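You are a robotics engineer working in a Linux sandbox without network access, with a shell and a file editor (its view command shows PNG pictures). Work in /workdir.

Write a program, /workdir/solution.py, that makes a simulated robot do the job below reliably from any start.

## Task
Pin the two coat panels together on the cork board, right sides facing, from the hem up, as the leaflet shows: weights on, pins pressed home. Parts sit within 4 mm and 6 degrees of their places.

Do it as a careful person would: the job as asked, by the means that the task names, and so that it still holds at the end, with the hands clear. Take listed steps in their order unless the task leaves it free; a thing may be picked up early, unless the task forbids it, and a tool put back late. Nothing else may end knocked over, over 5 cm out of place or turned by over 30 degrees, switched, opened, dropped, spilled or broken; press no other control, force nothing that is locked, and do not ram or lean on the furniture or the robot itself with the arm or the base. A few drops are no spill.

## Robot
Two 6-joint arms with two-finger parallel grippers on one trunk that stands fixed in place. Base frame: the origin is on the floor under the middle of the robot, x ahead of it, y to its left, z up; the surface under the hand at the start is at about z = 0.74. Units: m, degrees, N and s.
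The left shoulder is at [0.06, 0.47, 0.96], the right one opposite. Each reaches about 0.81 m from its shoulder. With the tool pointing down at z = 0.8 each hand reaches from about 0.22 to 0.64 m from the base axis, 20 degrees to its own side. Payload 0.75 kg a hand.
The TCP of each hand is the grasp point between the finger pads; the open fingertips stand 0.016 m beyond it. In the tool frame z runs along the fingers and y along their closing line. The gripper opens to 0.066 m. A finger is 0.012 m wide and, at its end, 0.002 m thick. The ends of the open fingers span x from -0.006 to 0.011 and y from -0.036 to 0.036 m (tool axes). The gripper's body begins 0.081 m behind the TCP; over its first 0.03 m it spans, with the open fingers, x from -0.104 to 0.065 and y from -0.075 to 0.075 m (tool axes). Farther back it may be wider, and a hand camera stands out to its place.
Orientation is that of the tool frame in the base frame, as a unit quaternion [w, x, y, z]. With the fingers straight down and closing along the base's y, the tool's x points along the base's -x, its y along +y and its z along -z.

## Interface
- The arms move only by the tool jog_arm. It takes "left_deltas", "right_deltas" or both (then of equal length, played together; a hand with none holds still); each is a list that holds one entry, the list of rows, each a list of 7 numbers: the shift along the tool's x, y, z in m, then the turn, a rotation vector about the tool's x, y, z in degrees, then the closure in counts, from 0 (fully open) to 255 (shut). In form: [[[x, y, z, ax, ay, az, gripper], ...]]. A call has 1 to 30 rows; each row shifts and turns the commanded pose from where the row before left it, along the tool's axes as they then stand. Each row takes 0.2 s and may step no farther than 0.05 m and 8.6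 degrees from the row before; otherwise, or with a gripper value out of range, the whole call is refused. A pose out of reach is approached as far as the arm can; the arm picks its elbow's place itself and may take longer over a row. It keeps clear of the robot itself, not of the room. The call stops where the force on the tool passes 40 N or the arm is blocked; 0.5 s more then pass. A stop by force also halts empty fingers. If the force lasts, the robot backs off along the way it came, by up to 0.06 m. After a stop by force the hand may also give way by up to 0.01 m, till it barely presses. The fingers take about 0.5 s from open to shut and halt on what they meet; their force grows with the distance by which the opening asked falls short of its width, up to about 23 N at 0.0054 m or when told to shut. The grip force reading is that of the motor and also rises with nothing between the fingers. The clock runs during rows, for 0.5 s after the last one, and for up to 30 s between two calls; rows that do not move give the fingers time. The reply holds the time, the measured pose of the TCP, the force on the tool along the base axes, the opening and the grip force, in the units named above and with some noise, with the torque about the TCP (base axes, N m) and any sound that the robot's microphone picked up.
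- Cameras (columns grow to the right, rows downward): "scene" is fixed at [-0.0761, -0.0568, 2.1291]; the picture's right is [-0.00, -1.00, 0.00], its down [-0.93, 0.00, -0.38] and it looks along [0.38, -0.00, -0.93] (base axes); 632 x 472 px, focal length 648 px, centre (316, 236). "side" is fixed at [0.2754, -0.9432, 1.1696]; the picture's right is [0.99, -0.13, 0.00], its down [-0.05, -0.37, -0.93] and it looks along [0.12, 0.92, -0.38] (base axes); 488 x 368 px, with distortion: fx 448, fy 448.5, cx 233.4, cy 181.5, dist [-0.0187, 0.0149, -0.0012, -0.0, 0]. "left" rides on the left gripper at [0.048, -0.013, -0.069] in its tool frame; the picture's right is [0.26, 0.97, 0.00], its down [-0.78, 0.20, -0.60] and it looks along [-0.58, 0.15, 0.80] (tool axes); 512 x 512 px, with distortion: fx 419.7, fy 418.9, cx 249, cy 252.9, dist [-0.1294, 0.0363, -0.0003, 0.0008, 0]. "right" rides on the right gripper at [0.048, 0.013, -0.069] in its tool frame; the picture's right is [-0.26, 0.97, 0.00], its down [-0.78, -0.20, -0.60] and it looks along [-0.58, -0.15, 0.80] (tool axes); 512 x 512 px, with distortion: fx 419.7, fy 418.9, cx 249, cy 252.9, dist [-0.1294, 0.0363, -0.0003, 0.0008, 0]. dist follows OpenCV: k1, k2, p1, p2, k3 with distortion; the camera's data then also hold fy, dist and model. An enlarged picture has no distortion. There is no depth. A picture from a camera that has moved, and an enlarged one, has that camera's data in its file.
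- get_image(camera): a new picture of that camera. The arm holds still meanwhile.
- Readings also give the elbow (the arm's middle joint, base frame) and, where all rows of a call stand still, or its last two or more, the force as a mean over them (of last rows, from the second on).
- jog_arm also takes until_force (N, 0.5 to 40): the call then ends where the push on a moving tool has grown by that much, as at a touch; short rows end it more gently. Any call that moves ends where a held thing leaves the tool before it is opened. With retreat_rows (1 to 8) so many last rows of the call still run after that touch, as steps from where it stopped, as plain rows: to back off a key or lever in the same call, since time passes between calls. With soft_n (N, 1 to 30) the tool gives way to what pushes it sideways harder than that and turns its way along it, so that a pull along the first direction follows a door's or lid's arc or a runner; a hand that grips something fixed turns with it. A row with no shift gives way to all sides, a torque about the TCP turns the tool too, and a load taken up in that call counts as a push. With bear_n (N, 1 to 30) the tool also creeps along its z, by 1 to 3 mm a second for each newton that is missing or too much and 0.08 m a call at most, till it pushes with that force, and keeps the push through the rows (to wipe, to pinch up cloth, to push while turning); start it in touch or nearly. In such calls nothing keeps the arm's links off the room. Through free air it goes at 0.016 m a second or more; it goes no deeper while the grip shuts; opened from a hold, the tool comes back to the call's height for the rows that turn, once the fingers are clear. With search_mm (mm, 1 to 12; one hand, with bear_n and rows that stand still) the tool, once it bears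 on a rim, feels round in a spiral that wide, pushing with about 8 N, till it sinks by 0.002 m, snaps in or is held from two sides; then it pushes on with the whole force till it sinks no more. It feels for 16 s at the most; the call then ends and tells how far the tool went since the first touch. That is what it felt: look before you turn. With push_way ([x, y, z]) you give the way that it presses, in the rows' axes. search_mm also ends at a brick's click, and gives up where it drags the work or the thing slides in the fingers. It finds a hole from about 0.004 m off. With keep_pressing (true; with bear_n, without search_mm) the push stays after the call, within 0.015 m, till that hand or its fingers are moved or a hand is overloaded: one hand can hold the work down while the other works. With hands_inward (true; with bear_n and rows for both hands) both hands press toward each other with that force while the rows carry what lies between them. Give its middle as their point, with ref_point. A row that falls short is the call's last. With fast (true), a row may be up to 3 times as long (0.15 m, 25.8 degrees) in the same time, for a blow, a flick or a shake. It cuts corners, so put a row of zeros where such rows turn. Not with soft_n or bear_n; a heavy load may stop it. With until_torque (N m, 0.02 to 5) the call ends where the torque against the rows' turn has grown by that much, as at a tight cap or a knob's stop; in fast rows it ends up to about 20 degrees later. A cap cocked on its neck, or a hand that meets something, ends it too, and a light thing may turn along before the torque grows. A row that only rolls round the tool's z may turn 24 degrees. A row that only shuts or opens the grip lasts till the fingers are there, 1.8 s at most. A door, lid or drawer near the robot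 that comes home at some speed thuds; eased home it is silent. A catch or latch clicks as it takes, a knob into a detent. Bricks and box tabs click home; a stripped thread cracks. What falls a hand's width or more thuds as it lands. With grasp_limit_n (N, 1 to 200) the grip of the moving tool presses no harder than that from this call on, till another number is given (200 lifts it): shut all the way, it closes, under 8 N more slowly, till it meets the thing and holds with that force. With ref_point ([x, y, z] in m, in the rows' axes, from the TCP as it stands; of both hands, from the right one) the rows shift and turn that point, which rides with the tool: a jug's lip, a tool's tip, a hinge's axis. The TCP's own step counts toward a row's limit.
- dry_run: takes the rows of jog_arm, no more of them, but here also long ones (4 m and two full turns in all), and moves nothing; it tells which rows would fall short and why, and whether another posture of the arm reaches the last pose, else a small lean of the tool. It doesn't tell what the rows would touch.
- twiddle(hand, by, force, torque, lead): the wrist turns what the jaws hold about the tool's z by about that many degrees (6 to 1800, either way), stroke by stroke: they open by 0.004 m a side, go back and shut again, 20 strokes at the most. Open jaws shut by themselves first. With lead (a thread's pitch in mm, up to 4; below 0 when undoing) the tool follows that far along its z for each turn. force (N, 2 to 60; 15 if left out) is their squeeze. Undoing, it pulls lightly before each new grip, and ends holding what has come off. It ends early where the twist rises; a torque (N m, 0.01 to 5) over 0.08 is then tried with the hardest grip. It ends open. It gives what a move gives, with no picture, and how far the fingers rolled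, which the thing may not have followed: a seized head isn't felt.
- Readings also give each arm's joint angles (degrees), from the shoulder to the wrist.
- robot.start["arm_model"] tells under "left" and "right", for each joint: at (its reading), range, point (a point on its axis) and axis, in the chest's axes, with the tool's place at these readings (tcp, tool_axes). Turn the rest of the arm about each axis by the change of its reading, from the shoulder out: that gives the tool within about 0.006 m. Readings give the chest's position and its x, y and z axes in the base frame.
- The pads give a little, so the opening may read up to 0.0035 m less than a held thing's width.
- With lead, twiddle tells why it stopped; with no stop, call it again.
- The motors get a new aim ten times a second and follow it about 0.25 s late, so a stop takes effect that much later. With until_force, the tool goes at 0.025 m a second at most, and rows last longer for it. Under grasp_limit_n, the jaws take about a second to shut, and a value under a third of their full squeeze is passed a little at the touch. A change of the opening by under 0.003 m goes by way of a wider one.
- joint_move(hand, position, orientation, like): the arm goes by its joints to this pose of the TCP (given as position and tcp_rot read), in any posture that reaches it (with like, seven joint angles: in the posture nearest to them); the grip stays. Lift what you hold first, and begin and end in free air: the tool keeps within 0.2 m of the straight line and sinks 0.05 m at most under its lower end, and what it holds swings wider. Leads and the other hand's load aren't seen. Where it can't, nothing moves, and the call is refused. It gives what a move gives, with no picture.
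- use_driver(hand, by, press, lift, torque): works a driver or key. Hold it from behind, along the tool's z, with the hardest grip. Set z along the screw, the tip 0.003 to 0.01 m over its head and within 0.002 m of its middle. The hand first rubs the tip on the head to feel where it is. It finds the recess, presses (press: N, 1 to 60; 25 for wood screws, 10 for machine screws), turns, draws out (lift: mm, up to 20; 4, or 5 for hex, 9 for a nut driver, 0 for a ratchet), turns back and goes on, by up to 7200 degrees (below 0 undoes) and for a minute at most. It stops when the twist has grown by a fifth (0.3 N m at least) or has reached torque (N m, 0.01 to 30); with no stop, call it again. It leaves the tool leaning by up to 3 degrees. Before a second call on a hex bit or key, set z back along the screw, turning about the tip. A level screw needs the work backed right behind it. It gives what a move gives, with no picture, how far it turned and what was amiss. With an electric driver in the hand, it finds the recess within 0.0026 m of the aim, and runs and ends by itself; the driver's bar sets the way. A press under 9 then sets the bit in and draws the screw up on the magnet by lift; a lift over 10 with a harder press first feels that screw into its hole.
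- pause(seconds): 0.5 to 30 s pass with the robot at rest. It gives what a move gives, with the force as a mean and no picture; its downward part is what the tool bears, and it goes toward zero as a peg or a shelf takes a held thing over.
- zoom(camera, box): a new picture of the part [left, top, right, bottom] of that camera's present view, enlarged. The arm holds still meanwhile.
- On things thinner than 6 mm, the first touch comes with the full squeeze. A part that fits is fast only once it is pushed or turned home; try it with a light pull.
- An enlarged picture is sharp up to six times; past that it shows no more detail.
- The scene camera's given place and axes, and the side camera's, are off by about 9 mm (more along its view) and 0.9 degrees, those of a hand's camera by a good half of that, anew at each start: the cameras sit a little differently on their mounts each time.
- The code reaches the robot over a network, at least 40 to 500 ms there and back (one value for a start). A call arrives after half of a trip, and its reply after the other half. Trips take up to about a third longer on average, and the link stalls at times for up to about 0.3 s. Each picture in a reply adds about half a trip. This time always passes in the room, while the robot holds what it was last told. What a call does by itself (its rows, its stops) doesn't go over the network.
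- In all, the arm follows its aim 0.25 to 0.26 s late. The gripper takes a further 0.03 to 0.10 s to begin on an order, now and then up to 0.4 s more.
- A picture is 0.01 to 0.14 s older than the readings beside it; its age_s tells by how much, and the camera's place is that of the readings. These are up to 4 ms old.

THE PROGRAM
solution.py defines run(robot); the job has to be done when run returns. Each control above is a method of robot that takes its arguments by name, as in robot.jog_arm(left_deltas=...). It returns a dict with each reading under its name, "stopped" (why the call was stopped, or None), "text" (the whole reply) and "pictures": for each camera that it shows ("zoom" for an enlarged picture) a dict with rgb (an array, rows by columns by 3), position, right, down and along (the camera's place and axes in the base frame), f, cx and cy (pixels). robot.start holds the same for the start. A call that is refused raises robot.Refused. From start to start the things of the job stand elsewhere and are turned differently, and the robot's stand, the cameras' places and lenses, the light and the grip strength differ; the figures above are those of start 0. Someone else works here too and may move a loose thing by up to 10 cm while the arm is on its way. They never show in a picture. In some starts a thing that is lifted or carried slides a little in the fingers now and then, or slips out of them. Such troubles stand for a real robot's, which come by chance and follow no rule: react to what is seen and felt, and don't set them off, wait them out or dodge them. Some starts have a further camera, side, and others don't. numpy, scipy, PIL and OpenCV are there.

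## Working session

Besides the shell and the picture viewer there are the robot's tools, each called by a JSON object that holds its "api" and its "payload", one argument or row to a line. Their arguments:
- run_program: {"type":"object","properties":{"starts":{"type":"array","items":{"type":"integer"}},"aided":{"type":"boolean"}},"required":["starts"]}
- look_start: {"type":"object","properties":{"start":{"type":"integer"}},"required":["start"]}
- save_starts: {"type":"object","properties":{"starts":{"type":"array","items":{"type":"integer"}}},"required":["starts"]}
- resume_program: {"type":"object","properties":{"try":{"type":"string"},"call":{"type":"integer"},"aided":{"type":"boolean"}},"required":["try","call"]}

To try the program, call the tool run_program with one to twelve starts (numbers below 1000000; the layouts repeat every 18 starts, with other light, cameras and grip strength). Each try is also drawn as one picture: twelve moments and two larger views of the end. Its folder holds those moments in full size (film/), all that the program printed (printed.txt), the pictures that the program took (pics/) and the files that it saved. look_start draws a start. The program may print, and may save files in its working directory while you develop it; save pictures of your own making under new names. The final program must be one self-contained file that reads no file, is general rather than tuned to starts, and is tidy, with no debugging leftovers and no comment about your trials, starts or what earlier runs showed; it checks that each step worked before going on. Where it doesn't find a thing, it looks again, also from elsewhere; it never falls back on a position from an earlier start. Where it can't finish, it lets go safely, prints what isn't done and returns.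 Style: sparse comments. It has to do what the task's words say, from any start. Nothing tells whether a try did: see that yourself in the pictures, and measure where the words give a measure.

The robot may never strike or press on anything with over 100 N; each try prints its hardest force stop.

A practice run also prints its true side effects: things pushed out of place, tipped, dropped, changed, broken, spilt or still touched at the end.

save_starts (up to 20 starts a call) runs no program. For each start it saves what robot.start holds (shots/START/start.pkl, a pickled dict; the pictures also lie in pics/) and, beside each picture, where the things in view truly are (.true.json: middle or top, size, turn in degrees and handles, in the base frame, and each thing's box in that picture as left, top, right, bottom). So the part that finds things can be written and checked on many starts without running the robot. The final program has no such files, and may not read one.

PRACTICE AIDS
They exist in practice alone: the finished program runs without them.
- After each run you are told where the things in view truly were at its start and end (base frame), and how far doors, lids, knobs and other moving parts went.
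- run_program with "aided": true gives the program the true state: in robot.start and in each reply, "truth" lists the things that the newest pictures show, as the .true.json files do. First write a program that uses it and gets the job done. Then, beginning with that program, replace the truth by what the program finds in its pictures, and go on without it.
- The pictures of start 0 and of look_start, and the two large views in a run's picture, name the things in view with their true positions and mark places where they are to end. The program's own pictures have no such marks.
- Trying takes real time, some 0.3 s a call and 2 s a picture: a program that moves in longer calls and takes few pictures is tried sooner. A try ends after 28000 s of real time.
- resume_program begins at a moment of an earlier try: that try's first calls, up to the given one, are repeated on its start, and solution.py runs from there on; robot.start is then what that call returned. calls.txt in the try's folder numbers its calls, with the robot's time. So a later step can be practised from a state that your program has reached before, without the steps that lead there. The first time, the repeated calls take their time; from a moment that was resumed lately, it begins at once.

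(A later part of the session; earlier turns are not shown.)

```bash
cd /workdir && cat src/d_vision.py src/e_room.py
```

```text
# ---------------------------------------------------------------- seeing

TEXEL = 0.0005
ON_TABLE = np.array([0.02, 0.02, 1e-5, 1e-5, 1e-5, 0.2])


def greenness(rgb):
    return (rgb[..., 1] - rgb[..., 0]) / (rgb[..., 1] + rgb[..., 0] + 10)


def plane(low, high, step, z):
    xs, ys = (np.arange(a, b + step / 2, step) for a, b in zip(low[:2], high[:2]))
    return lift(np.stack(np.meshgrid(xs, ys, indexing="ij"), -1), z)


def mosaic(views, points):
    """The colours of a raster of points as the views show them, and where any does."""
    total, weight = np.zeros(points.shape, np.float32), np.zeros(points.shape[:2], np.float32)
    step = norm(points[0, 1] - points[0, 0])
    for view in views:
        rows, columns = np.nonzero(view.shows(view.project(points[::8, ::8]), -30))
        if len(rows):
            part = tuple(slice(max(8 * i.min() - 8, 0), 8 * i.max() + 9) for i in (rows, columns))
            pixels = view.project(points[part])
            w = np.clip(np.minimum(pixels, view.size - 1 - pixels).min(-1), 0, 40) * view.clear(pixels)
            smooth = blur(view.rgb, max(0.3, 0.4 * step / view.pixel_size(points[part]).min()))
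            total[part] += sample(smooth, pixels) * w[..., None]
            weight[part] += w
    return total / np.maximum(weight, 1e-6)[..., None], weight > 0


def excerpt(views, spot, half, step=0.0004):
    """One small view of a spot, pieced together from enlarged pictures of the same camera."""
    pose = views[0].pose
    local = apply(inv(pose), spot)
    rgb, seen = mosaic(views, apply(pose, plane(local - half, local + half, step, local[2]).transpose(1, 0, 2)))
    cx, cy = (half - local[:2]) / step + 0.5
    view = View(dict(zip(("right", "down", "along", "position"), pose[:3].T), rgb=rgb, f=local[2] / step, cx=cx, cy=cy))
    view.mask = seen.astype(np.float32)
    return view


def detail(rgb, mask, limit):
    """Fine contrast, free of lighting, within a mask."""
    mask = cv2.erode(mask.astype(np.uint8), np.ones((5, 5))).astype(np.float32)
    level = np.log(rgb.mean(2) + 8) * mask
    fine, coarse = (blur(level, s) / (blur(mask, s) + 1e-4) for s in (0.8, 4))
    return np.clip(fine - coarse, -limit, limit) * mask, mask


class Pattern:
    """A flat texture whose patches can be found again in pictures."""

    def __init__(self, texture, cells, green):
        self.texture, self.green = texture, green
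        self.cells = np.array([(i, j) for i in cells[0] for j in cells[1]])
        self.places = lift(self.cells * TEXEL)

    def match(self, view, pose, reach, least=0.45, half=16):
        """The patches that were found, and their pixels."""
        world = apply(pose, lift(self.cells * TEXEL))
        steepness = np.maximum(unit(view.pose[:3, 3] - world)[:, 2], 1e-3)
        chosen = np.nonzero(view.clear(view.project(world)) & (view.pixel_size(world) / steepness < 0.0016))[0]
        found, places, r = [], [], int(reach / TEXEL)
        if len(chosen):
            low, high = self.cells[chosen].min(0) - r - half, self.cells[chosen].max(0) + r + half
            rgb, mask = mosaic([view], apply(pose, plane(low * TEXEL, high * TEXEL, TEXEL, 0)))
            if self.green:
                mask &= greenness(blur(rgb, 1.5)) > 0.025
            image, mask = detail(rgb, mask, 0.06 if self.green else 0.25)
            for k in chosen:
                (i, j), (a, b) = self.cells[k] - low, self.cells[k] + np.array(self.texture.shape) // 2
                if mask[i - half:i + half, j - half:j + half].mean() < 0.75:
                    continue
                score = cv2.matchTemplate(image[i - r - half:i + r + half + 1, j - r - half:j + r + half + 1],
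                                          self.texture[a - half:a + half + 1, b - half:b + half + 1],
                                          cv2.TM_CCOEFF_NORMED)
                u, v = np.unravel_index(score.argmax(), score.shape)
                if score[u, v] > least and 0 < min(u, v) and max(u, v) < 2 * r:
                    found.append(k)
                    places.append(self.cells[k] - r + peaks(np.array([score[:, v], score[u]]))[0])
        return np.array(found, int), view.project(apply(pose, lift(np.reshape(places, (-1, 2)) * TEXEL)))


def grid_pattern():
    n, (a, b) = round(GRID / TEXEL), np.round(MAT[2] / TEXEL).astype(int)
    lines = np.zeros((2 * a + 1, 2 * b + 1), np.float32)
    lines[n:-n:n, n:-n] = lines[n:-n, n:-n:n] = 1
    return Pattern(blur(lines, 1) - blur(lines, 4), (range(n - a, a, n), range(n - b, b, n)), True)


def cork_pattern(views, board):
    rgb, seen = mosaic(views, apply(board, plane(BOARD[0], BOARD[2], TEXEL, 0)))
    return Pattern(detail(rgb, seen, 0.25)[0], (range(-260, 313, 38), range(-170, 171, 34)), False)


def camera_from(sightings, guess, prior, sigma):
    """A camera's pose from (view, points, pixels); also the inlier count and covariance."""
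    def residuals(x):
        return np.concatenate([(v.project(p, twisted(prior, x)) - px).ravel() for v, p, px in sightings]) / 0.4

    x, misfit, covariance = fit(residuals, twist_between(prior, guess), sigma)
    return twisted(prior, x), int((norm(misfit.reshape(-1, 2)) < 3).sum()), covariance


def consistent(view, points, pixels):
    """Which matches on one plane agree with each other."""
    if len(points) < 8:
        return np.zeros(len(points), bool)
    seen = view.ground(pixels, points[0, 2])
    inliers = cv2.findHomography(points[:, :2] * 1000, seen[:, :2] * 1000, cv2.RANSAC, 1.0)[1]
    return np.zeros(len(points), bool) if inliers is None else inliers.ravel() > 0


def find_shape(likeness, points, polygon, yaws, border=0.008):
    """Best (score, pose) of a polygon on a raster that is 1 on the thing and 0 off it."""
    step = norm(points[0, 1] - points[0, 0])
    n = int((norm(polygon).max() + border) / step) + 2
    padded = cv2.copyMakeBorder(likeness.astype(np.float32), n, n, n, n, cv2.BORDER_CONSTANT, value=0)
    best = -1, None
    for yaw in yaws:
        shape = np.zeros((2 * n + 1, 2 * n + 1), np.float32)
        corners = (polygon @ rot(Z, yaw)[:2, :2].T / step + n)[:, ::-1]
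        cv2.fillPoly(shape, [np.round(corners * 16).astype(np.int32)], 1, shift=4)
        ring = cv2.dilate(shape, np.ones((3, 3)), iterations=int(border / step)) - shape
        score = cv2.matchTemplate(padded, shape / shape.sum() - 0.6 * ring / ring.sum(), cv2.TM_CCORR)
        at = np.unravel_index(score.argmax(), score.shape)
        if score[at] > best[0]:
            best = score[at], frame(points[at], rot(Z, yaw))
    return best


def edges(view, points, normals, tangents, reach):
    """Going outward across an outline: the first clear edge's pixel, its normal, and if there is one."""
    middle = view.project(points)
    along = view.project(points + tangents) - middle
    across = unit(np.c_[along[:, 1], -along[:, 0]])
    scale = ((view.project(points + 1e-4 * normals) - middle) * across).sum(1) / 1e-4
    across *= np.sign(scale)[:, None]
    span = np.maximum(abs(scale) * reach, 2.5)
    steps = np.arange(-np.ceil(span.max()) - 2, np.ceil(span.max()) + 2.1, 0.5)
    lines = middle[:, None] + across[:, None] * steps[:, None]
    colours = np.mean([sample(view.soft, lines + k * along[:, None]) for k in np.linspace(-1, 1, 7)], 0)
    strength = norm(np.gradient(colours, axis=1)) * 2 / (colours.mean(2) + 40)
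    strength[abs(steps) > span[:, None] + 1] = 0
    inner = strength[:, 1:-1]
    crest = (inner >= strength[:, :-2]) & (inner > strength[:, 2:]) & (abs(steps[1:-1]) <= span[:, None])
    crest &= inner > np.maximum(0.4 * (inner * crest).max(1, keepdims=True), 0.035)
    first = crest.argmax(1)
    offset = steps[first] + 0.5 * peaks(strength[np.arange(len(first))[:, None], first[:, None] + np.arange(3)])[0]
    pixels = middle + across * offset[:, None]
    return pixels, across, crest.any(1) & view.clear(pixels)


def trace(views, outline, pose, sigma, reaches, prior=None):
    """Fits a thing's outline to the edges in the views, with doubts sigma along its own axes.

    Returns the pose, the share of the visible outline that fits, and the doubts that remain.
    """
    prior = pose if prior is None else prior
    x = twist_between(np.eye(4), inv(prior) @ pose)
    share, covariance = 0.0, np.diag(np.square(sigma))
    for reach in reaches:
        found, visible = [], 0
        for view in views:
            points, normals, tangents, slack = outline(apply(inv(pose), view.pose[:3, 3]), reach, pose)
            keep = view.clear(view.project(apply(pose, points)))
            if keep.sum() > 2:
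                world, turn = apply(pose, points[keep]), pose[:3, :3].T
                pixels, across, good = edges(view, world, normals[keep] @ turn, tangents[keep] @ turn, reach)
                noise = np.hypot(0.3, slack[keep] / view.pixel_size(world))
                found.append((view, points[keep][good], pixels[good], (across / noise[:, None])[good]))
                visible += keep.sum()
        if sum(len(f[1]) for f in found) < 8:
            return pose, 0.0, np.asarray(sigma)

        def residuals(t):
            at = prior @ twisted(np.eye(4), t)
            return np.concatenate([((v.project(apply(at, p)) - px) * n).sum(1) for v, p, px, n in found])

        x, misfit, covariance = fit(residuals, x, sigma, rounds=5)
        pose, share = prior @ twisted(np.eye(4), x), (abs(misfit) < 2.5).sum() / visible
    return pose, share, np.sqrt(np.diag(covariance))


def retrace(views, outline, poses, sigma, enough=0.8):
    """Traces from one guess after another, ever more widely, till the outline fits: (pose, share)."""
    best = poses[0], 0.0
    for reaches in (mm(1.5, 1), mm(3, 1.5, 1), mm(6, 3, 1.5, 1)):
        for guess in poses:
            pose, share, _ = trace(views, outline, guess, sigma, reaches)
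            if share > best[1] + 0.03:
                best = pose, share
            if share > enough:
                return trace(views, outline, pose, sigma, mm(1), guess)[:2]
    return best


def board_outline(eye, reach, pose):
    points, normals = walk(BOARD, 0.008)
    slack = np.where(((eye - points) * normals).sum(1) > 0, 0.002, 0.0004)
    if reach < 0.0045:
        dots, inward = rims(DOTS, 0.0049, 12)
        points, normals, slack = np.r_[points, dots], np.r_[normals, -inward], np.r_[slack, [0.00015] * len(dots)]
    return points, normals, np.cross(Z, normals) * np.clip(4 * slack, 0, 0.003)[:, None], slack


class Panel:
    def __init__(self, name, polygon, face_down):
        self.name, self.polygon, self.face_down = name, polygon, face_down
        self.seat = frame(Z * THICK * (face_down + 0.5))
        self.pose = None
        self.cover = None
        moments = cv2.moments((polygon * 1000).astype(np.float32))
        self.centre = mm(moments["m10"], moments["m01"], 0) / moments["m00"]

    def outline(self, eye, reach, pose):
        points, normals = walk(self.polygon, 0.004)
        top = np.sign(eye[2]) * THICK / 2
        wall = np.clip((unit(eye - points) * normals).sum(1), 0, 1)
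        points[:, 2] = np.where(wall > 0, 0, top)
        slack = 0.00025 + wall * THICK / 2
        if reach < 0.0025:
            rim, inward = rims(HOLES, HOLE_RADIUS, 12)
            points, normals = np.r_[points, lift(rim, top)], np.r_[normals, inward]
            slack = np.r_[slack, [0.0001] * len(rim)]
        keep = np.ones(len(points), bool)
        if self.cover is not None and self.cover.pose is not None:
            keep = outside(self.cover.polygon, apply(inv(self.cover.pose) @ pose, points)) > reach + 0.001
        tangents = np.cross(Z, normals) * np.where(slack > 0.0002, 0.0018, 0.0003)[:, None]
        return points[keep], normals[keep], tangents[keep], slack[keep]

    def corners(self, margin=0.0):
        points, normals = walk(self.polygon, 0.01)
        return apply(self.pose, points + margin * normals)

    def sides(self, x):
        """Where the two long edges are at this distance along the panel."""
        return np.array([np.interp(x, *edge.T) for edge in
                         (self.polygon[:len(SEAM_EDGE)], self.polygon[len(SEAM_EDGE):][::-1])])

    def boxes(self):
        cuts = np.linspace(self.polygon[:, 0].min(), self.polygon[:, 0].max(), 9)
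        return [box(self.pose, (a, min(self.sides(a)[0], self.sides(b)[0]), -THICK / 2),
                    (b, max(self.sides(a)[1], self.sides(b)[1]), THICK / 2)) for a, b in zip(cuts, cuts[1:])]

    def grasps(self, side, depth):
        """Ways to hold the panel by its edges from one side: (cost, place, width, tool pose)."""
        flip = np.eye(3) if side > 0 else rot(X, 180)
        for x in np.arange(-0.08, 0.061, 0.02):
            edges = self.sides(x)
            slopes = np.degrees(np.arctan((self.sides(x + 0.005) - self.sides(x - 0.005)) / 0.01))
            if np.ptp(edges) < FULL_OPENING - 0.006:
                for turn in (0, 180):
                    for tilt in (-36, -20, 0, 20, 32, 42, 50):
                        rotation = lean(side * slopes.mean() + turn, tilt)
                        tool = frame(rotation=flip) @ reaching(flip @ (x, edges.mean(), 0), rotation, depth)
                        cost = ((x - self.centre[0]) / 0.06) ** 2 + (np.ptp(slopes) / 15) ** 2 + (tilt / 60) ** 2
                        yield cost, x, np.ptp(edges), tool


class Overhead:
    """The fixed camera, set against the mat."""

    def __init__(self, rig):
        self.rig = rig
        self.lens = View(rig.robot.start["pictures"]["scene"])
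        self.grid = grid_pattern()
        self.arms = []

    def picture(self, box=None):
        view = self.rig.picture("scene", box)
        view.pose = self.lens.pose
        view.hidden = [piece for arm in self.arms for piece in arm.silhouettes()]
        return view

    def look(self, points, times=5.0):
        """Enlarged pictures that together show all the points."""
        pixels = self.lens.project(np.reshape(points, (-1, 3)))
        pixels, size = pixels[self.lens.shows(pixels)], self.lens.size / times - 8

        def strips(part, axis):
            if not len(part):
                return []
            along = part[:, axis] - part[:, axis].min()
            index = (along * (along.max() // size[axis] + 1) / (along.max() + 1e-6)).astype(int)
            return [part[index == k] for k in np.unique(index)]

        tiles = min(([tile for strip in strips(pixels, a) for tile in strips(strip, 1 - a)] for a in (0, 1)), key=len)
        return [self.picture(zoom_box(self.lens, np.r_[tile - 4, tile + 4], self.lens.size[0] / 6)) for tile in tiles]

    def find_mat(self):
        """Sets the camera against the mat; returns the mat's pose in the base frame and close views."""
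        view = self.rig.picture("scene")
        points = plane((0.05, -0.85), (1.0, 0.85), 0.005, MAT_ABOVE_FLOOR)
        green = (greenness(mosaic([view], points)[0]) > 0.04).astype(np.uint8)
        green = cv2.morphologyEx(cv2.morphologyEx(green, cv2.MORPH_OPEN, np.ones((3, 3))),
                                 cv2.MORPH_CLOSE, np.ones((9, 9)))
        score, mat = find_shape(green, points, MAT, np.arange(-30, 30.1, 1), 0.016)
        if score < 0.3:
            raise Failure("the mat is not in sight")
        rim, normals = walk(MAT, 0.008)
        outline = rim, -normals, 0.003 * np.cross(Z, normals), np.full(len(rim), 0.002)
        view.soft = np.dstack([100 * np.clip(greenness(view.soft) / 0.08, 0, 1)] * 3)
        sloping = trace([view], lambda *_: outline, mat, [0.02] * 6, (0.02, 0.01, 0.006))[0]
        self.lens.pose = prior = inv(sloping) @ view.given
        views, grid = self.look(plane(*WORK_AREA, 0.005, 0), 4.0), self.grid
        for reach in (0.008, 0.004, 0.002):
            matches = [(v, *grid.match(v, np.eye(4), reach, 0.35, 18)) for v in views]
            self.lens.pose, count, _ = camera_from([(v, grid.places[k], px) for v, k, px in matches],
                                                   self.lens.pose, prior, [0.02] * 6)
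            for v in views:
                v.pose = self.lens.pose
        found = np.concatenate([k for _, k, _ in matches])
        log('mat', count, len(found), show(inv(prior) @ self.lens.pose))  # DBG
        if count < max(80, 0.75 * len(found)):
            raise Failure("the mat's grid is not clear")
        # The printed lines are not quite evenly spaced.
        off = np.concatenate([v.ground(px, 0) for v, _, px in matches]) - grid.places[found]
        for axis in (0, 1):
            for line in np.unique(grid.cells[:, axis]):
                on = (grid.cells[found, axis] == line) & (norm(off) < 0.001)
                if on.sum() > 2:
                    grid.places[grid.cells[:, axis] == line, axis] += np.median(off[on, axis])
        mat = view.given @ inv(self.lens.pose)
        return frame(lift(mat[:3, 3], MAT_ABOVE_FLOOR), rot(Z, heading(mat[:, 0]))), views


def find_board(views):
    points = plane(MAT[0] - 0.12, MAT[2] + 0.12, 0.004, CORK)
    rgb = mosaic(views, points)[0]
    cork = (greenness(rgb) < -0.09) & (rgb[..., 2] < 0.8 * rgb[..., 1])
    return find_shape(cork, points, BOARD, np.arange(-60, 61, 2))[1]


def find_panel(views, panel):
    """Rough poses of a panel, either way up, best first."""
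    coarse = plane(*WORK_AREA, 0.003, CORK)
    rgb = mosaic(views, coarse)[0]
    white = np.percentile(rgb[(abs(coarse[..., :2]) < MAT[2]).all(-1)], 98.5, axis=0)
    options = []
    for flip, colour in zip((np.eye(3), rot(X, 180)), (drab, pale) if panel.face_down else (pale, drab)):
        cloth = np.maximum(panel.polygon, (HEM_BAND if colour is pale else -1, -1)) @ flip[:2, :2]
        pose = find_shape(colour(rgb / white), coarse, cloth, np.arange(0, 360, 3))[1]
        corners = apply(pose, lift(cloth))
        fine = plane(corners.min(0) - 0.03, corners.max(0) + 0.03, 0.001, CORK)
        score, pose = find_shape(colour(blur(mosaic(views, fine)[0], 1) / white), fine, cloth,
                                 heading(pose[:, 0]) + np.arange(-3, 3.1, 0.5), 0.004)
        options.append((-score, pose @ frame(rotation=flip)))
    return [pose for _, pose in ranked(options)]


def pale(rgb):
    return np.clip((rgb[..., 2] - 0.6) / 0.25, 0, 1)


def drab(rgb):
    return (abs(greenness(rgb) + 0.03) < 0.05) & (rgb[..., 1] > 0.3) & (rgb[..., 2] < 0.62)


# ---------------------------------------------------------------- obstacles

def box(pose, low, high, rounding=0.0):
    low, high = np.array(low, float), np.array(high, float)
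    return inv(pose @ frame((low + high) / 2)), (high - low) / 2 - rounding, rounding


def slab(pose, polygon, top, bottom=-0.1):
    return box(pose, [*polygon.min(0)[:2], bottom], [*polygon.max(0)[:2], top])


class Room:
    """Rounded boxes to keep clear of."""

    def __init__(self, boxes):
        self.poses, self.halves, self.roundings = (np.array(part) for part in zip(*boxes))

    def gaps(self, points):
        beyond = abs(np.einsum("bij,pj->pbi", self.poses[:, :3, :3], points) + self.poses[:, :3, 3]) - self.halves
        return (norm(np.maximum(beyond, 0)) + np.minimum(beyond.max(-1), 0) - self.roundings).min(1)

    def gap(self, points):
        return self.gaps(points).min()

    def cast(self, points, ways):
        """How far rays go before they meet a box."""
        local = np.einsum("bij,pj->pbi", self.poses[:, :3, :3], points) + self.poses[:, :3, 3]
        way = np.einsum("bij,pj->pbi", self.poses[:, :3, :3], np.atleast_2d(ways)) + 1e-9
        size = (self.halves + self.roundings[:, None]) * np.sign(way)
        enter, leave = np.maximum((-size - local) / way, 0).max(-1), ((size - local) / way).min(-1)
        return np.where(enter < leave, enter, np.inf).min(1)

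    def floor(self, points):
        """The height of what lies under each point."""
        return np.maximum(0.05 - self.cast(lift(points, 0.05), -Z), TABLE)

    def resting(self, panel, pose):
        """The pose that a panel takes when it sinks on what is under it."""
        x = np.arange(-0.138, 0.145, 0.005)
        inside = np.concatenate([np.c_[x, np.array([k, 1 - k]) @ panel.sides(x)] for k in (0.08, 0.36, 0.64, 0.92)])
        points, middle = apply(pose, lift(inside)), apply(pose, panel.centre)
        a, b, height = linprog(Z, -lift(points - middle, 1.0), -self.floor(points), bounds=(-0.5, 0.5)).x
        normal = unit(np.array([-a, -b, 1])) * np.sign(pose[2, 2])
        return placing(panel.centre, lift(middle, height + THICK / 2), swing(pose[:3, 2], normal) @ pose[:3, :3])


def furniture(board, stand):
    here = np.eye(4)
    boxes = [slab(here, 3 * MAT, TABLE), slab(here, MAT, 0), slab(here, BLOCK, BLOCK_TOP),
             slab(here, LEAFLET, 0.28), slab(here, rectangle(0.22, 0.6, 0.3, 0.8), 0.1),
             slab(stand, rectangle(-0.5, BENCH_EDGE, -2, 2), BENCH_TOP, -1),
             slab(board, BOARD, 0), slab(board, RAIL, RAIL_TOP)]
    boxes += [slab(here, rest, REST_TOP) for rest in RESTS]
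    return boxes + [slab(board, circle(stop, STOP_RADIUS), RAIL_TOP) for stop in STOPS]


def crowding(room, pose, opening, rise=0.03 * Z):
    """Grows as the hand comes near things on its way to a pose; infinite if it would hit them."""
    fingers, body = (apply(pose, points) for points in hand_points(opening))
    above = fingers[:, 2] - fingers[:, 2].min()
    near = room.gaps(fingers)
    wanted = np.minimum(0.004, above + 0.0005)
    way = min(room.gap(fingers + unit(rise) * up) for up in (0.004, 0.009, 0.016))
    lack = max((wanted - near).max(), 0.003 - way, (0.012 - room.gap(np.r_[body, body + rise])) / 3, 0)
    return np.inf if lack > 0.0033 or near.min() < -0.0006 else (lack / 0.002) ** 2
```

```bash
cd /workdir && cat src/e_turned.py src/f_job.py src/dbg.py
```

```text
# ---------------------------------------------------------------- pins and weights

DRAWS = np.r_[np.zeros((1, 6)), np.random.default_rng(0).normal(size=(400, 6)) * np.linspace(0.2, 1.2, 400)[:, None]]


class Turned:
    """A thing that is round about its z axis. The profile runs from foot to top, as (radius, z)."""

    profile, creases, width = None, (), None

    def __init__(self, colour, pose=None):
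        self.colour, self.pose = colour, pose
        self.name = f"{colour} {type(self).__name__.lower()}"
        self.body = self.profile[self.profile[:, 0] > 0.002]
        self.radius = self.body[:, 0].max()
        self.surface = np.concatenate([lift(circle((0, 0), r), z) for r, z in self.body])

    def contour(self, eye):
        """The edges that are seen from a point: places, outward normals and tangents."""
        steps = np.diff(self.profile, axis=0)
        faces, parts = unit(steps)[:, ::-1] * (1, -1), []
        for k, (r, z) in enumerate(self.profile[1:-1], 1):
            out = lift(circle((0, 0), 1, int(r / 0.00013)))
            points = r * out + z * Z
            a, b = (n[0] * out + n[1] * Z for n in faces[k - 1:k + 1])
            below, above = (((eye - points) * n).sum(1, keepdims=True) for n in (a, b))
            rim = np.stack([points, unit(a * abs(above) + b * abs(below)), np.cross(Z, out)], 1)
            parts.append(rim[((below * above < 0) | (k in self.creases) & (below > 0))[:, 0]])
        for start, step, face in zip(self.profile, steps, faces):
            r, z = (start + np.outer(np.arange(0.0004, norm(step), 0.0008), unit(step))).T[..., None]
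            cosine = (r - face[1] / max(face[0], 1e-6) * (eye[2] - z)) / max(norm(eye[:2]), 1e-6)
            for side in (-1, 1):
                bearing = np.arctan2(eye[1], eye[0]) + side * np.arccos(np.clip(cosine, -1, 1))
                out = np.cos(bearing) * X + np.sin(bearing) * Y
                flank = np.stack([r * out + z * Z, face[0] * out + face[1] * Z, unit(step[0] * out + step[1] * Z)], 1)
                parts.append(flank[abs(cosine[:, 0]) < 1])
        points, normals, tangents = np.concatenate(parts).transpose(1, 0, 2)
        rays = (points + 0.0002 * normals)[:, None] + unit(eye - points)[:, None] * np.arange(0, 0.035, 0.001)[:, None]
        seen = (norm(rays[..., :2]) > np.interp(rays[..., 2], *self.profile.T[::-1])).all(1)
        return points[seen], normals[seen], tangents[seen]

    def match(self, view, room, pose, twists, width):
        """For small changes of a pose: how well the contour lies on edges and the colour within it.

        Also the number of the contour's points in view.
        """
        eye = view.pose[:3, 3]
        rim, _, tangents = self.contour(apply(inv(pose), eye))
        points = np.r_[rim, 0.75 * self.surface[::2]]
        world = apply(pose, points)
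        keep = view.clear(view.project(world)) & (room.cast(world + 0.001 * Z, unit(eye - world)) > 0.05)
        count = keep[:len(rim)].sum()
        if count < 10 or count == keep.sum():
            return np.zeros(len(twists)), np.zeros(len(twists)), 0
        points, pixels = points[keep], view.project(world[keep])
        along = view.project(apply(pose, (rim + 1e-4 * tangents)[keep[:len(rim)]])) - pixels[:count]
        slopes = [view.project(apply(pose @ twisted(np.eye(4), 1e-5 * e), points)) - pixels for e in np.eye(6)]
        pixels = pixels + np.tensordot(twists * 1e5, slopes, 1)
        field = view.grain(width / view.pixel_size(pose[:3, 3]))
        return (-np.tensordot(sample(field, pixels[:, :count]), doubled(along)) / count,
                self.likeness(sample(view.soft, pixels[:, count:])).mean(1), count)

    def snap(self, views, room, pose, sigma, widths):
        """The (evidence, pose) that fits best round a pose, with doubts sigma along its own axes."""
        prior, x, sigma = pose, np.zeros(6), np.maximum(sigma, 1e-6)
        spread, evidence = sigma, 0
        for width in widths:
            twists = DRAWS * spread
            doubt = 0.006 * (((x + twists) / sigma) ** 2).sum(1)
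            total = sum(0.0008 * count * (fitting + 0.4 * coloured - 0.7 - doubt) - 1e-6 * doubt
                        for fitting, coloured, count in (self.match(view, room, pose, twists, width) for view in views))
            x, evidence = x + twists[total.argmax()], total.max()
            pose = prior @ twisted(np.eye(4), x)
            spread = np.minimum(sigma, width * np.repeat([1, 0.6 / self.radius], 3))
        return evidence, pose

    def shown(self, view, room, pose, shaded=False):
        """Whether a view bears out that the thing has this pose."""
        fitting, coloured, count = self.match(view, room, pose, DRAWS * np.repeat([0.0004, 0], 3), 0.00035)
        log('   shown', self.name, fitting.max(), coloured[fitting.argmax()], count, show(pose), pose[:3, 2])  # DBG
        return count > 25 and (fitting.max() > 0.33 if shaded else fitting.max() > 0.42 and coloured[fitting.argmax()] > 0.55)

    def spots(self, rgb, points):
        """Places on a raster that have the thing's colour and edges all round them."""
        r = self.radius / norm(points[0, 1] - points[0, 0])
        strength, n, enclosed = norm(grain(rgb, 1.0)), int(2 * r), 1
        for way in circle((0, 0), r, 8):
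            ray = np.zeros((2 * n + 1, 2 * n + 1), np.uint8)
            cv2.line(ray, *(np.round(n + k * way).astype(int).tolist() for k in (0.6, 1.9)), 1)
            enclosed = np.minimum(enclosed, cv2.dilate(strength, ray))
        score = blur(enclosed * self.likeness(rgb), 0.6 * r)
        tops = (score == ndimage.maximum_filter(score, int(3 * r))) & (score > 0.15)
        return points[tops][np.argsort(-score[tops])]

    def settle(self, view, room, spot, ray):
        """The best (evidence, pose) of all the ways that the thing may rest on a line through a spot."""
        found, results = [], []
        for level in np.unique(room.floor(np.r_[[spot[:2]], circle(spot, 0.015)]).round(3)):
            for rotation, height, sigma in self.stances():
                guess = frame(spot + ray * (level + height - spot[2]) / ray[2], rotation)
                found.append((*self.snap([view], room, guess, sigma, mm(1.2, 0.8)), sigma, level))
        for _, pose, sigma, level in sorted(found, key=lambda f: -f[0])[:12]:
            evidence, pose = self.snap([view], room, pose, sigma * np.repeat([0.5, 1], 3), mm(0.8, 0.5, 0.35))
            sunk = max(-room.gap(apply(pose, self.surface)) - 0.0015, 0)
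            afloat = np.mean(room.floor(circle(pose[:3, 3], 0.5 * self.radius)) < level - 0.003)
            results.append((evidence - 4 * sunk - 0.004 * afloat - 0.008 * (pose[2, 2] < -0.7), pose))
        return max(results, key=lambda result: result[0])

    def search(self, views, room, points, taken):
        """The poses of all such things on a raster, clearest first, but for those at places taken."""
        eye, results, found = views[0].pose[:3, 3], [], []
        for spot in self.spots(mosaic(views, points)[0], points):
            free = norm(np.cross(unit(spot - eye), taken - spot)).min() > self.radius
            if free and len(results) < 16 and room.floor([spot])[0] < 0.04:
                view = excerpt(views, spot, 0.018 + self.radius)
                results.append((*self.settle(view, room, spot, spot - eye), view))
        for evidence, pose, view in sorted(results, key=lambda result: -result[0]):
            apart = all(norm((pose - other)[:3, 3]) > 1.8 * self.radius for other in found)
            if evidence > 0.012 and apart and self.shown(view, room, pose):
                log('   seen', evidence * 1000)  # DBG
                found.append(pose)
        return found

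    def grasp(self, cost, tilt, back, height, tighter=0.0):
        """A way to hold the thing by its flanks: (cost, width, tool pose on it)."""
        return cost, self.width - tighter, placing(TIP - back * Z, height * Z, lean(0, tilt))

    def boxes(self):
        r, (low, high) = self.radius, self.body[[0, -1], 1]
        return [box(self.pose @ frame(rotation=rot(Z, yaw)), (-0.94 * r, -0.39 * r, low), (0.94 * r, 0.39 * r, high))
                for yaw in (0, 45, 90, 135)]


class Pin(Turned):
    profile = mm((0, -19), (0.6, -16.6), (0.6, -8.501), (5.95, -8.5), (5.95, -6.3), (4.8, -5), (4.8, 5.6),
                 (5.95, 7), (5.95, 8.4), (5.2, 9), (0, 9.001))
    width, point, foot = 0.011, -0.019 * Z, -0.009 * Z
    lying, standing = np.array([0.003, 0, 0.003, 0, 0.12, 0]), np.array([0.003, 0.003, 0, 0.04, 0.04, 0])

    def stances(self):
        for yaw in range(0, 360, 20):
            yield rot(Z, yaw) @ rot(X, 90), 0.0055, self.lying
        for turn in (0, 180):
            yield rot(X, turn), 0.009, self.standing

    def grasps(self, final):
        """Ways to hold a pin: for setting it, with the hand's camera on the needle's side, or else any."""
        for tilt in (38, 44, 49, 54, 57) if final else (-130, -110, -90, -70, -50, 50, 70, 90, 110, 130):
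            shallow = (0.0044 - 0.005 * abs(np.cos(np.radians(tilt)))) / abs(np.sin(np.radians(tilt)))
            cost = ((tilt - 49) / 12) ** 2 if final else ((abs(tilt) - 90) / 50) ** 2
            yield self.grasp(cost, tilt, shallow, 0.0005)
            if final:
                yield self.grasp(cost + 0.7, tilt, shallow, 0.0035)
            elif abs(abs(tilt) - 90) < 30:
                for height in mm(-5.5, 5.5):
                    yield self.grasp(cost + 2, tilt, shallow - 0.0015, height, 0.0025)
        for aside, turn in () if final else product(mm(-4, 0, 4), (0, 180)):
            yield 2.5, 0.017, placing(TIP, (aside, 0.0015, 0), rot(X, 90) @ rot(Z, turn))

    def likeness(self, rgb):
        r, g, b = np.moveaxis(rgb, -1, 0)
        red = (greenness(rgb) < -0.07) & (r - g > 2.5 * (g - b))
        return red if self.colour == "red" else ~red & (greenness(rgb) < 0.025) & (b > 0.68 * r)


class Weight(Turned):
    profile = mm((0, -14.001), (15.5, -14), (15.7, -1.8), (14, -0.5), (7, 1), (7, 12), (9, 15), (6, 19), (0, 19.001))
    creases, width, foot = (6, 7), 0.032, -0.014 * Z

    def stances(self):
        yield np.eye(3), 0.014, np.array([0.003, 0.003, 0, 0, 0, 0])
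        for (tilt, height), yaw in product(((25, 0.011), (104, 0.012)), range(0, 360, 30)):
            yield rot(Z, yaw) @ rot(X, tilt), height, np.array([0.003, 0.003, 0.001, 0.07, 0.07, 0])

    def grasps(self, final):
        for tilt in (-40, -20, 0, 20, 32, 42, 52):
            yield self.grasp((tilt / 50) ** 2, tilt, 0.004, -0.004)

    def likeness(self, rgb):
        return (rgb[..., 2] < 0.55 * rgb[..., 1]) & (greenness(rgb) > -0.25)


# ---------------------------------------------------------------- the job

RISE, HOVER = 0.04 * Z, 0.02 * Z
SLACK = 0.007
OVERRUN = mm(-2, -1, 0)
TUCKED = np.array([-5, 100])
FINE = mm(1.2, 0.8, 0.5, 0.3, 0.2, 0.15)
# The stages of setting a pin: the height aimed at, the force, and the height that it must get under.
STROKE = np.c_[mm(13, 4.5, 2, 0, -1.5, -2, -2), (0, 0.5, 3, 5, 7, 10, 14), mm(20, 9.3, 7.3, 5, 4.5, 4.5, 4.5)]
IN_HAND = np.array([0.002, 0.0004, 0.002, 0.02, 0.08, 0])


def lead_in(tool):
    """From where the hand comes to grip, so that its camera sees the thing ahead of the fingers."""
    return tool[:3, :3] @ mm(-4, 0, -28) + 0.01 * Z


class Job:
    def __init__(self, robot):
        self.rig = Rig(robot)
        self.left, self.right = self.arms = [Arm(self.rig, name) for name in ("left", "right")]
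        self.overhead = Overhead(self.rig)
        self.wide, self.narrow = self.panels = Panel("wide panel", WIDE, False), Panel("narrow panel", NARROW, True)
        self.wide.cover = self.narrow
        self.board = self.cork = None
        self.loose, self.placed = [], []
        self.shunned = []
        self.snapped, self.unsure = None, False

    def park(self, arm):
        q = np.array([arm.side * 58, -12, 112, 0, 70, 0.0])
        if abs(arm.q - q).max() > 5:
            self.travel(arm, q) if self.board is not None else arm.jump(q)

    def things(self):
        return [thing for thing in (*self.panels, *self.loose, *self.placed) if thing.pose is not None]

    def on_board(self, things):
        return [thing for thing in things if outside(BOARD, apply(inv(self.board), thing.pose[:3, 3])) < 0]

    def room(self, *ignored):
        boxes = [box for thing in self.things() if thing not in ignored for box in thing.boxes()]
        return Room(furniture(self.board, self.right.base) + boxes)

    def travel(self, arm, goal, *ignored):
        """Goes to a posture, by way of higher ones if need be."""
        room, points = self.room(*ignored), np.concatenate([*hand_points(arm.opening), arm.load])
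        if room.gap(apply(arm.pose, points)) < 0.028:
            arm.glide(shifted(arm.pose, 0.025 * Z))
        start = arm.q

        def gaps(a, b):
            return [room.gap(apply(arm.pose_at(q), points)) for q in np.linspace(a, b, 3 + int(abs(a - b).max() / 4))]

        for part in (0, 0.15, 0.3, 0.5, 0.8):
            via = [q + part * np.r_[0, TUCKED - q[1:3], 0, 0, 0] for q in (start, goal)]
            across = gaps(*via)
            if min(across) > (0.02 if part else min(0.02, 0.8 * across[0], 0.8 * across[-1])):
                break
        for q in via * bool(part) + [goal]:
            arm.jump(q)

    def approach(self, arm, pose, *ignored, rise=RISE):
        self.travel(arm, *cheapest([arm.access(pose, rise)], f"get there with the {arm.name} hand"), *ignored)

    def only(self, arm=None):
        """Parks the arms, but for this one."""
        for other in self.arms:
            if other is not arm:
                self.park(other)

    def survey(self):
        self.board = self.wide.pose = self.narrow.pose = None
        self.loose = []
        self.only()
        mat, views = self.overhead.find_mat()
        for arm in self.arms:
            arm.stand = inv(mat) @ arm.shoulder
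        self.overhead.arms = self.arms
        self.look_round(views)

    def look_round(self, views):
        self.locate_board(views)
        if not all(arm.fixes for arm in self.arms):
            self.cork = cork_pattern(views, self.board)
        self.loose = []
        for panel in self.panels[::-1]:
            self.locate_panel(views, panel)
        self.find_loose(views, WORK_AREA)

    def locate_board(self, views):
        for guess in (self.board, None):
            pose, share, _ = trace(views, board_outline, find_board(views) if guess is None else guess,
                                   ON_TABLE, mm(8, 4, 1.5)[guess is not None:])
            log('board', share, show(pose))  # DBG
            if share > 0.6:
                for thing in self.on_board(self.things()):
                    thing.pose = pose @ inv(self.board) @ thing.pose
                self.board = pose
                return
        raise Failure("the cork board is not in sight")

    def fix(self, arm):
        """Finds the hand camera's true pose from the cork and the mat, and recalibrates."""
        view, grid = arm.photo(), self.overhead.grid
        prior, sigma = view.pose, [0.03] * 3 + [0.1] * 3
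        if arm.doubt_at(view.q) > 0.002:
            found, pixels = self.cork.match(view, self.board, 0.045)
            points = apply(self.board, self.cork.places[found])
            good = consistent(view, points, pixels)
            if good.sum() < 10:
                return False
            view.pose = camera_from([(view, points[good], pixels[good])], prior, prior, sigma)[0]
        for reach in (0.006, 0.002):
            (a, on_cork), (b, on_mat) = self.cork.match(view, self.board, reach), grid.match(view, np.eye(4), reach, 0.4, 18)
            sightings = [(view, apply(self.board, self.cork.places[a]), on_cork), (view, grid.places[b], on_mat)]
            view.pose, count, covariance = camera_from(sightings, view.pose, prior, sigma)
        log('fix', arm.name, view.q.round(), len(a), len(b), count, 'doubt', round(arm.doubt_at(view.q) * 1000, 1), 'surprise', show(inv(prior) @ view.pose))  # DBG
        if count < max(12, 0.6 * (len(a) + len(b))):
            return False
        arm.calibrate(view.q, view.pose, covariance)
        return True

    def viewpoints(self, arm, targets):
        """Postures in which the hand camera looks at one of the targets from well above."""
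        options = []
        for target in targets:
            for yaw in range(-135, 136, 45):
                for tilt in (-30, 0, 30):
                    for bank in (-25, 0, 25):
                        turn = lean(arm.bearing(target) + yaw, tilt) @ rot(X, bank)
                        ray = turn @ arm.gaze
                        pose = placing(arm.mount[:3, 3], target + ray * 0.17 / ray[2], turn)
                        q = arm.solve(pose)
                        if q is not None and ray[2] < -0.55 and abs(q[3]) < 75:
                            hand = apply(pose, np.concatenate(hand_points(FULL_OPENING)))
                            if hand[:, 2].min() > 0.075 and abs(hand[:, 0]).max() < 0.22:
                                options.append(q)
        return options

    def calibrate(self, arm):
        self.only(arm)
        over_cork = self.viewpoints(arm, apply(self.board, mm((-70, 20 * arm.side, 0), (50, 20 * arm.side, 0))))
        over_mat = self.viewpoints(arm, [(x, arm.side * y, 0) for x in (-0.07, 0.07) for y in (0.25, 0.34)])
        for options, count in ((over_cork, 5), (over_cork + over_mat, 9)):
            for _ in range(2 * count):
                if len(arm.fixes) < count and options:
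                    if arm.fixes:
                        k = np.argmax([arm.doubt_at(q) for q in options])
                    else:
                        k = np.argmin([abs(q[3]) + abs(q[5]) + abs(q[1] + q[2] + q[4] - 180) for q in options])
                    arm.jump(options.pop(k))
                    self.fix(arm)
        self.only()
        before = self.board
        self.locate_board(self.overhead.look(apply(before, DOTS)))
        if len(arm.fixes) < 6 or norm(apply(self.board, DOTS) - apply(before, DOTS)).max() > 0.001:
            arm.forget()
            raise Failure(f"the {arm.name} hand's camera could not be set against the board")

import time, pickle
np.set_printoptions(precision=2, suppress=True, linewidth=220)
LOG = open('log.txt', 'w'); T0 = time.time(); NC = [0]
def log(*a): print('[%d %.0f/%.0f]' % (NC[0], time.time() - T0, time.process_time()), *[round(float(v), 3) if isinstance(v, (float, np.floating)) else v for v in a], file=LOG, flush=True)
def show(T): return '%s %s' % ((T[:3, 3] * 1000).round(1), np.degrees(turn_of(T)).round(1))
_call = Rig.call
def call(self, control, **k):
    NC[0] += 1
    try: r = _call(self, control, **k)
    except Exception as e:
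        NC[0] -= 1; log('REFUSED', control, e); raise
    if r.get('stopped'): log('STOPPED', control, r['stopped'][:75])
    extra = [l for l in r['text'].split('\n') if 'clock' in r and not l.startswith(('clock', 'left_', 'right_', 'chest', 'left joints', 'right joints', 'stops so far'))]
    if extra and not r.get('stopped'): log('NOTE', control, extra)
    if r.get('truth'): self.truth = r['truth']
    return r
Rig.call = call
def side(job, P, k=6):
    if 'side' not in job.rig.robot.start['pictures']: return
    v = View(job.rig.robot.start['pictures']['side']); v.pose = job.right.stand @ inv(job.right.shoulder) @ v.given
    job.rig.picture('side', zoom_box(v, v.project(np.array([P])), v.size[0] / k))
def armstate(a, goal=None):
    log('  ', a.name[0], *(('miss', ((apply(a.pose, TIP) - apply(goal, TIP)) * 1000).round(1), round(float(np.degrees(norm(twist_between(goal, a.pose)[3:]))), 1)) if goal is not None else (a.q.round(),)), 'F', np.round(a.read('force')).astype(int), 'o', round(a.opening * 1000, 1))
VERBOSE = False
def overlay(view, pts, name, k=1):
    img = cv2.resize(view.rgb, None, fx=k, fy=k, interpolation=cv2.INTER_CUBIC)
    for p in view.project(pts): cv2.circle(img, tuple(np.round((p + .5) * k - .5).astype(int).tolist()), 1, (0, 255, 255), -1)
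    cv2.imwrite('k%03d_%s.png' % (NC[0], name), np.clip(img[..., ::-1], 0, 255).astype(np.uint8))
def keep(job, arm, panel, name):
    pts = np.r_[panel.corners(), apply(panel.pose, HOLES)]
    overlay(arm.photo(), pts, name)
def drawn(view, thing, pose, name, more=np.zeros((0, 3))):
    overlay(view, np.r_[apply(pose, thing.contour(apply(inv(pose), view.pose[:3, 3]))[0]), more], name)
class _P(pickle.Pickler):
    def persistent_id(s, o):
        if o is s.robot: return 'robot'
        if isinstance(o, type) and globals().get(o.__name__) is o and o.__module__ == Rig.__module__: return o.__name__
def dump(job, name, what=None):
    with open(name + '.pkl', 'wb') as f:
        p = _P(f); p.robot = job.rig.robot; p.dump((job if what is None else what, NC[0]))
    log('dump', name)
def load(robot, path):
    u = pickle.Unpickler(open(path, 'rb')); u.persistent_load = lambda n: robot if n == 'robot' else globals()[n]
    job, NC[0] = u.load(); return job
def truth(job, everything=False):
    """true places relative to the nominal board, in mm"""
    T = job.rig.call('get_image', camera='scene').get('truth')
    if not T: return
    T = T if isinstance(T, list) else T.get('things', T)
    mat = lift(np.round(((job.right.shoulder @ inv(job.right.stand))[:3, 3] - (.44, .01, 0)) / .05) * .05 + (.44, .01, 0), .752); out = []
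    for t in T:
        c = np.array(t['centre']) - mat; n = t['name']
        if 'pinning' in n: out.append('board %s %.0f' % (c[:2] * 1000, t['yaw'] + 90))
        elif 'panel' in n: out.append('%s %s %.0f/%d' % (n.split()[1], (c * 1000).round().astype(int), t['yaw'] + 90, t['tilt']))
        elif 'tilt' in t and 'kit' not in n and (everything or abs(c[1]) < .1):
            d = min((c - h for h in (RINGS if 'weight' in n else HOLES)), key=norm) if abs(c[1]) < .1 else c
            out.append('%s%s/%d' % (n[0], (d * 1000).round().astype(int), t['tilt']))
    log('TRUTH', ' '.join(out))
_load = load
def load(robot, path):
    job = _load(robot, path)
    if not hasattr(job, 'snapped'):
        job.panels = job.wide, job.narrow; job.shunned = []; job.snapped = None
        for a in job.arms: a.gaze = a.mount[:3, :3] @ unit(np.array([0, -0.3, 1]))
    return job
```

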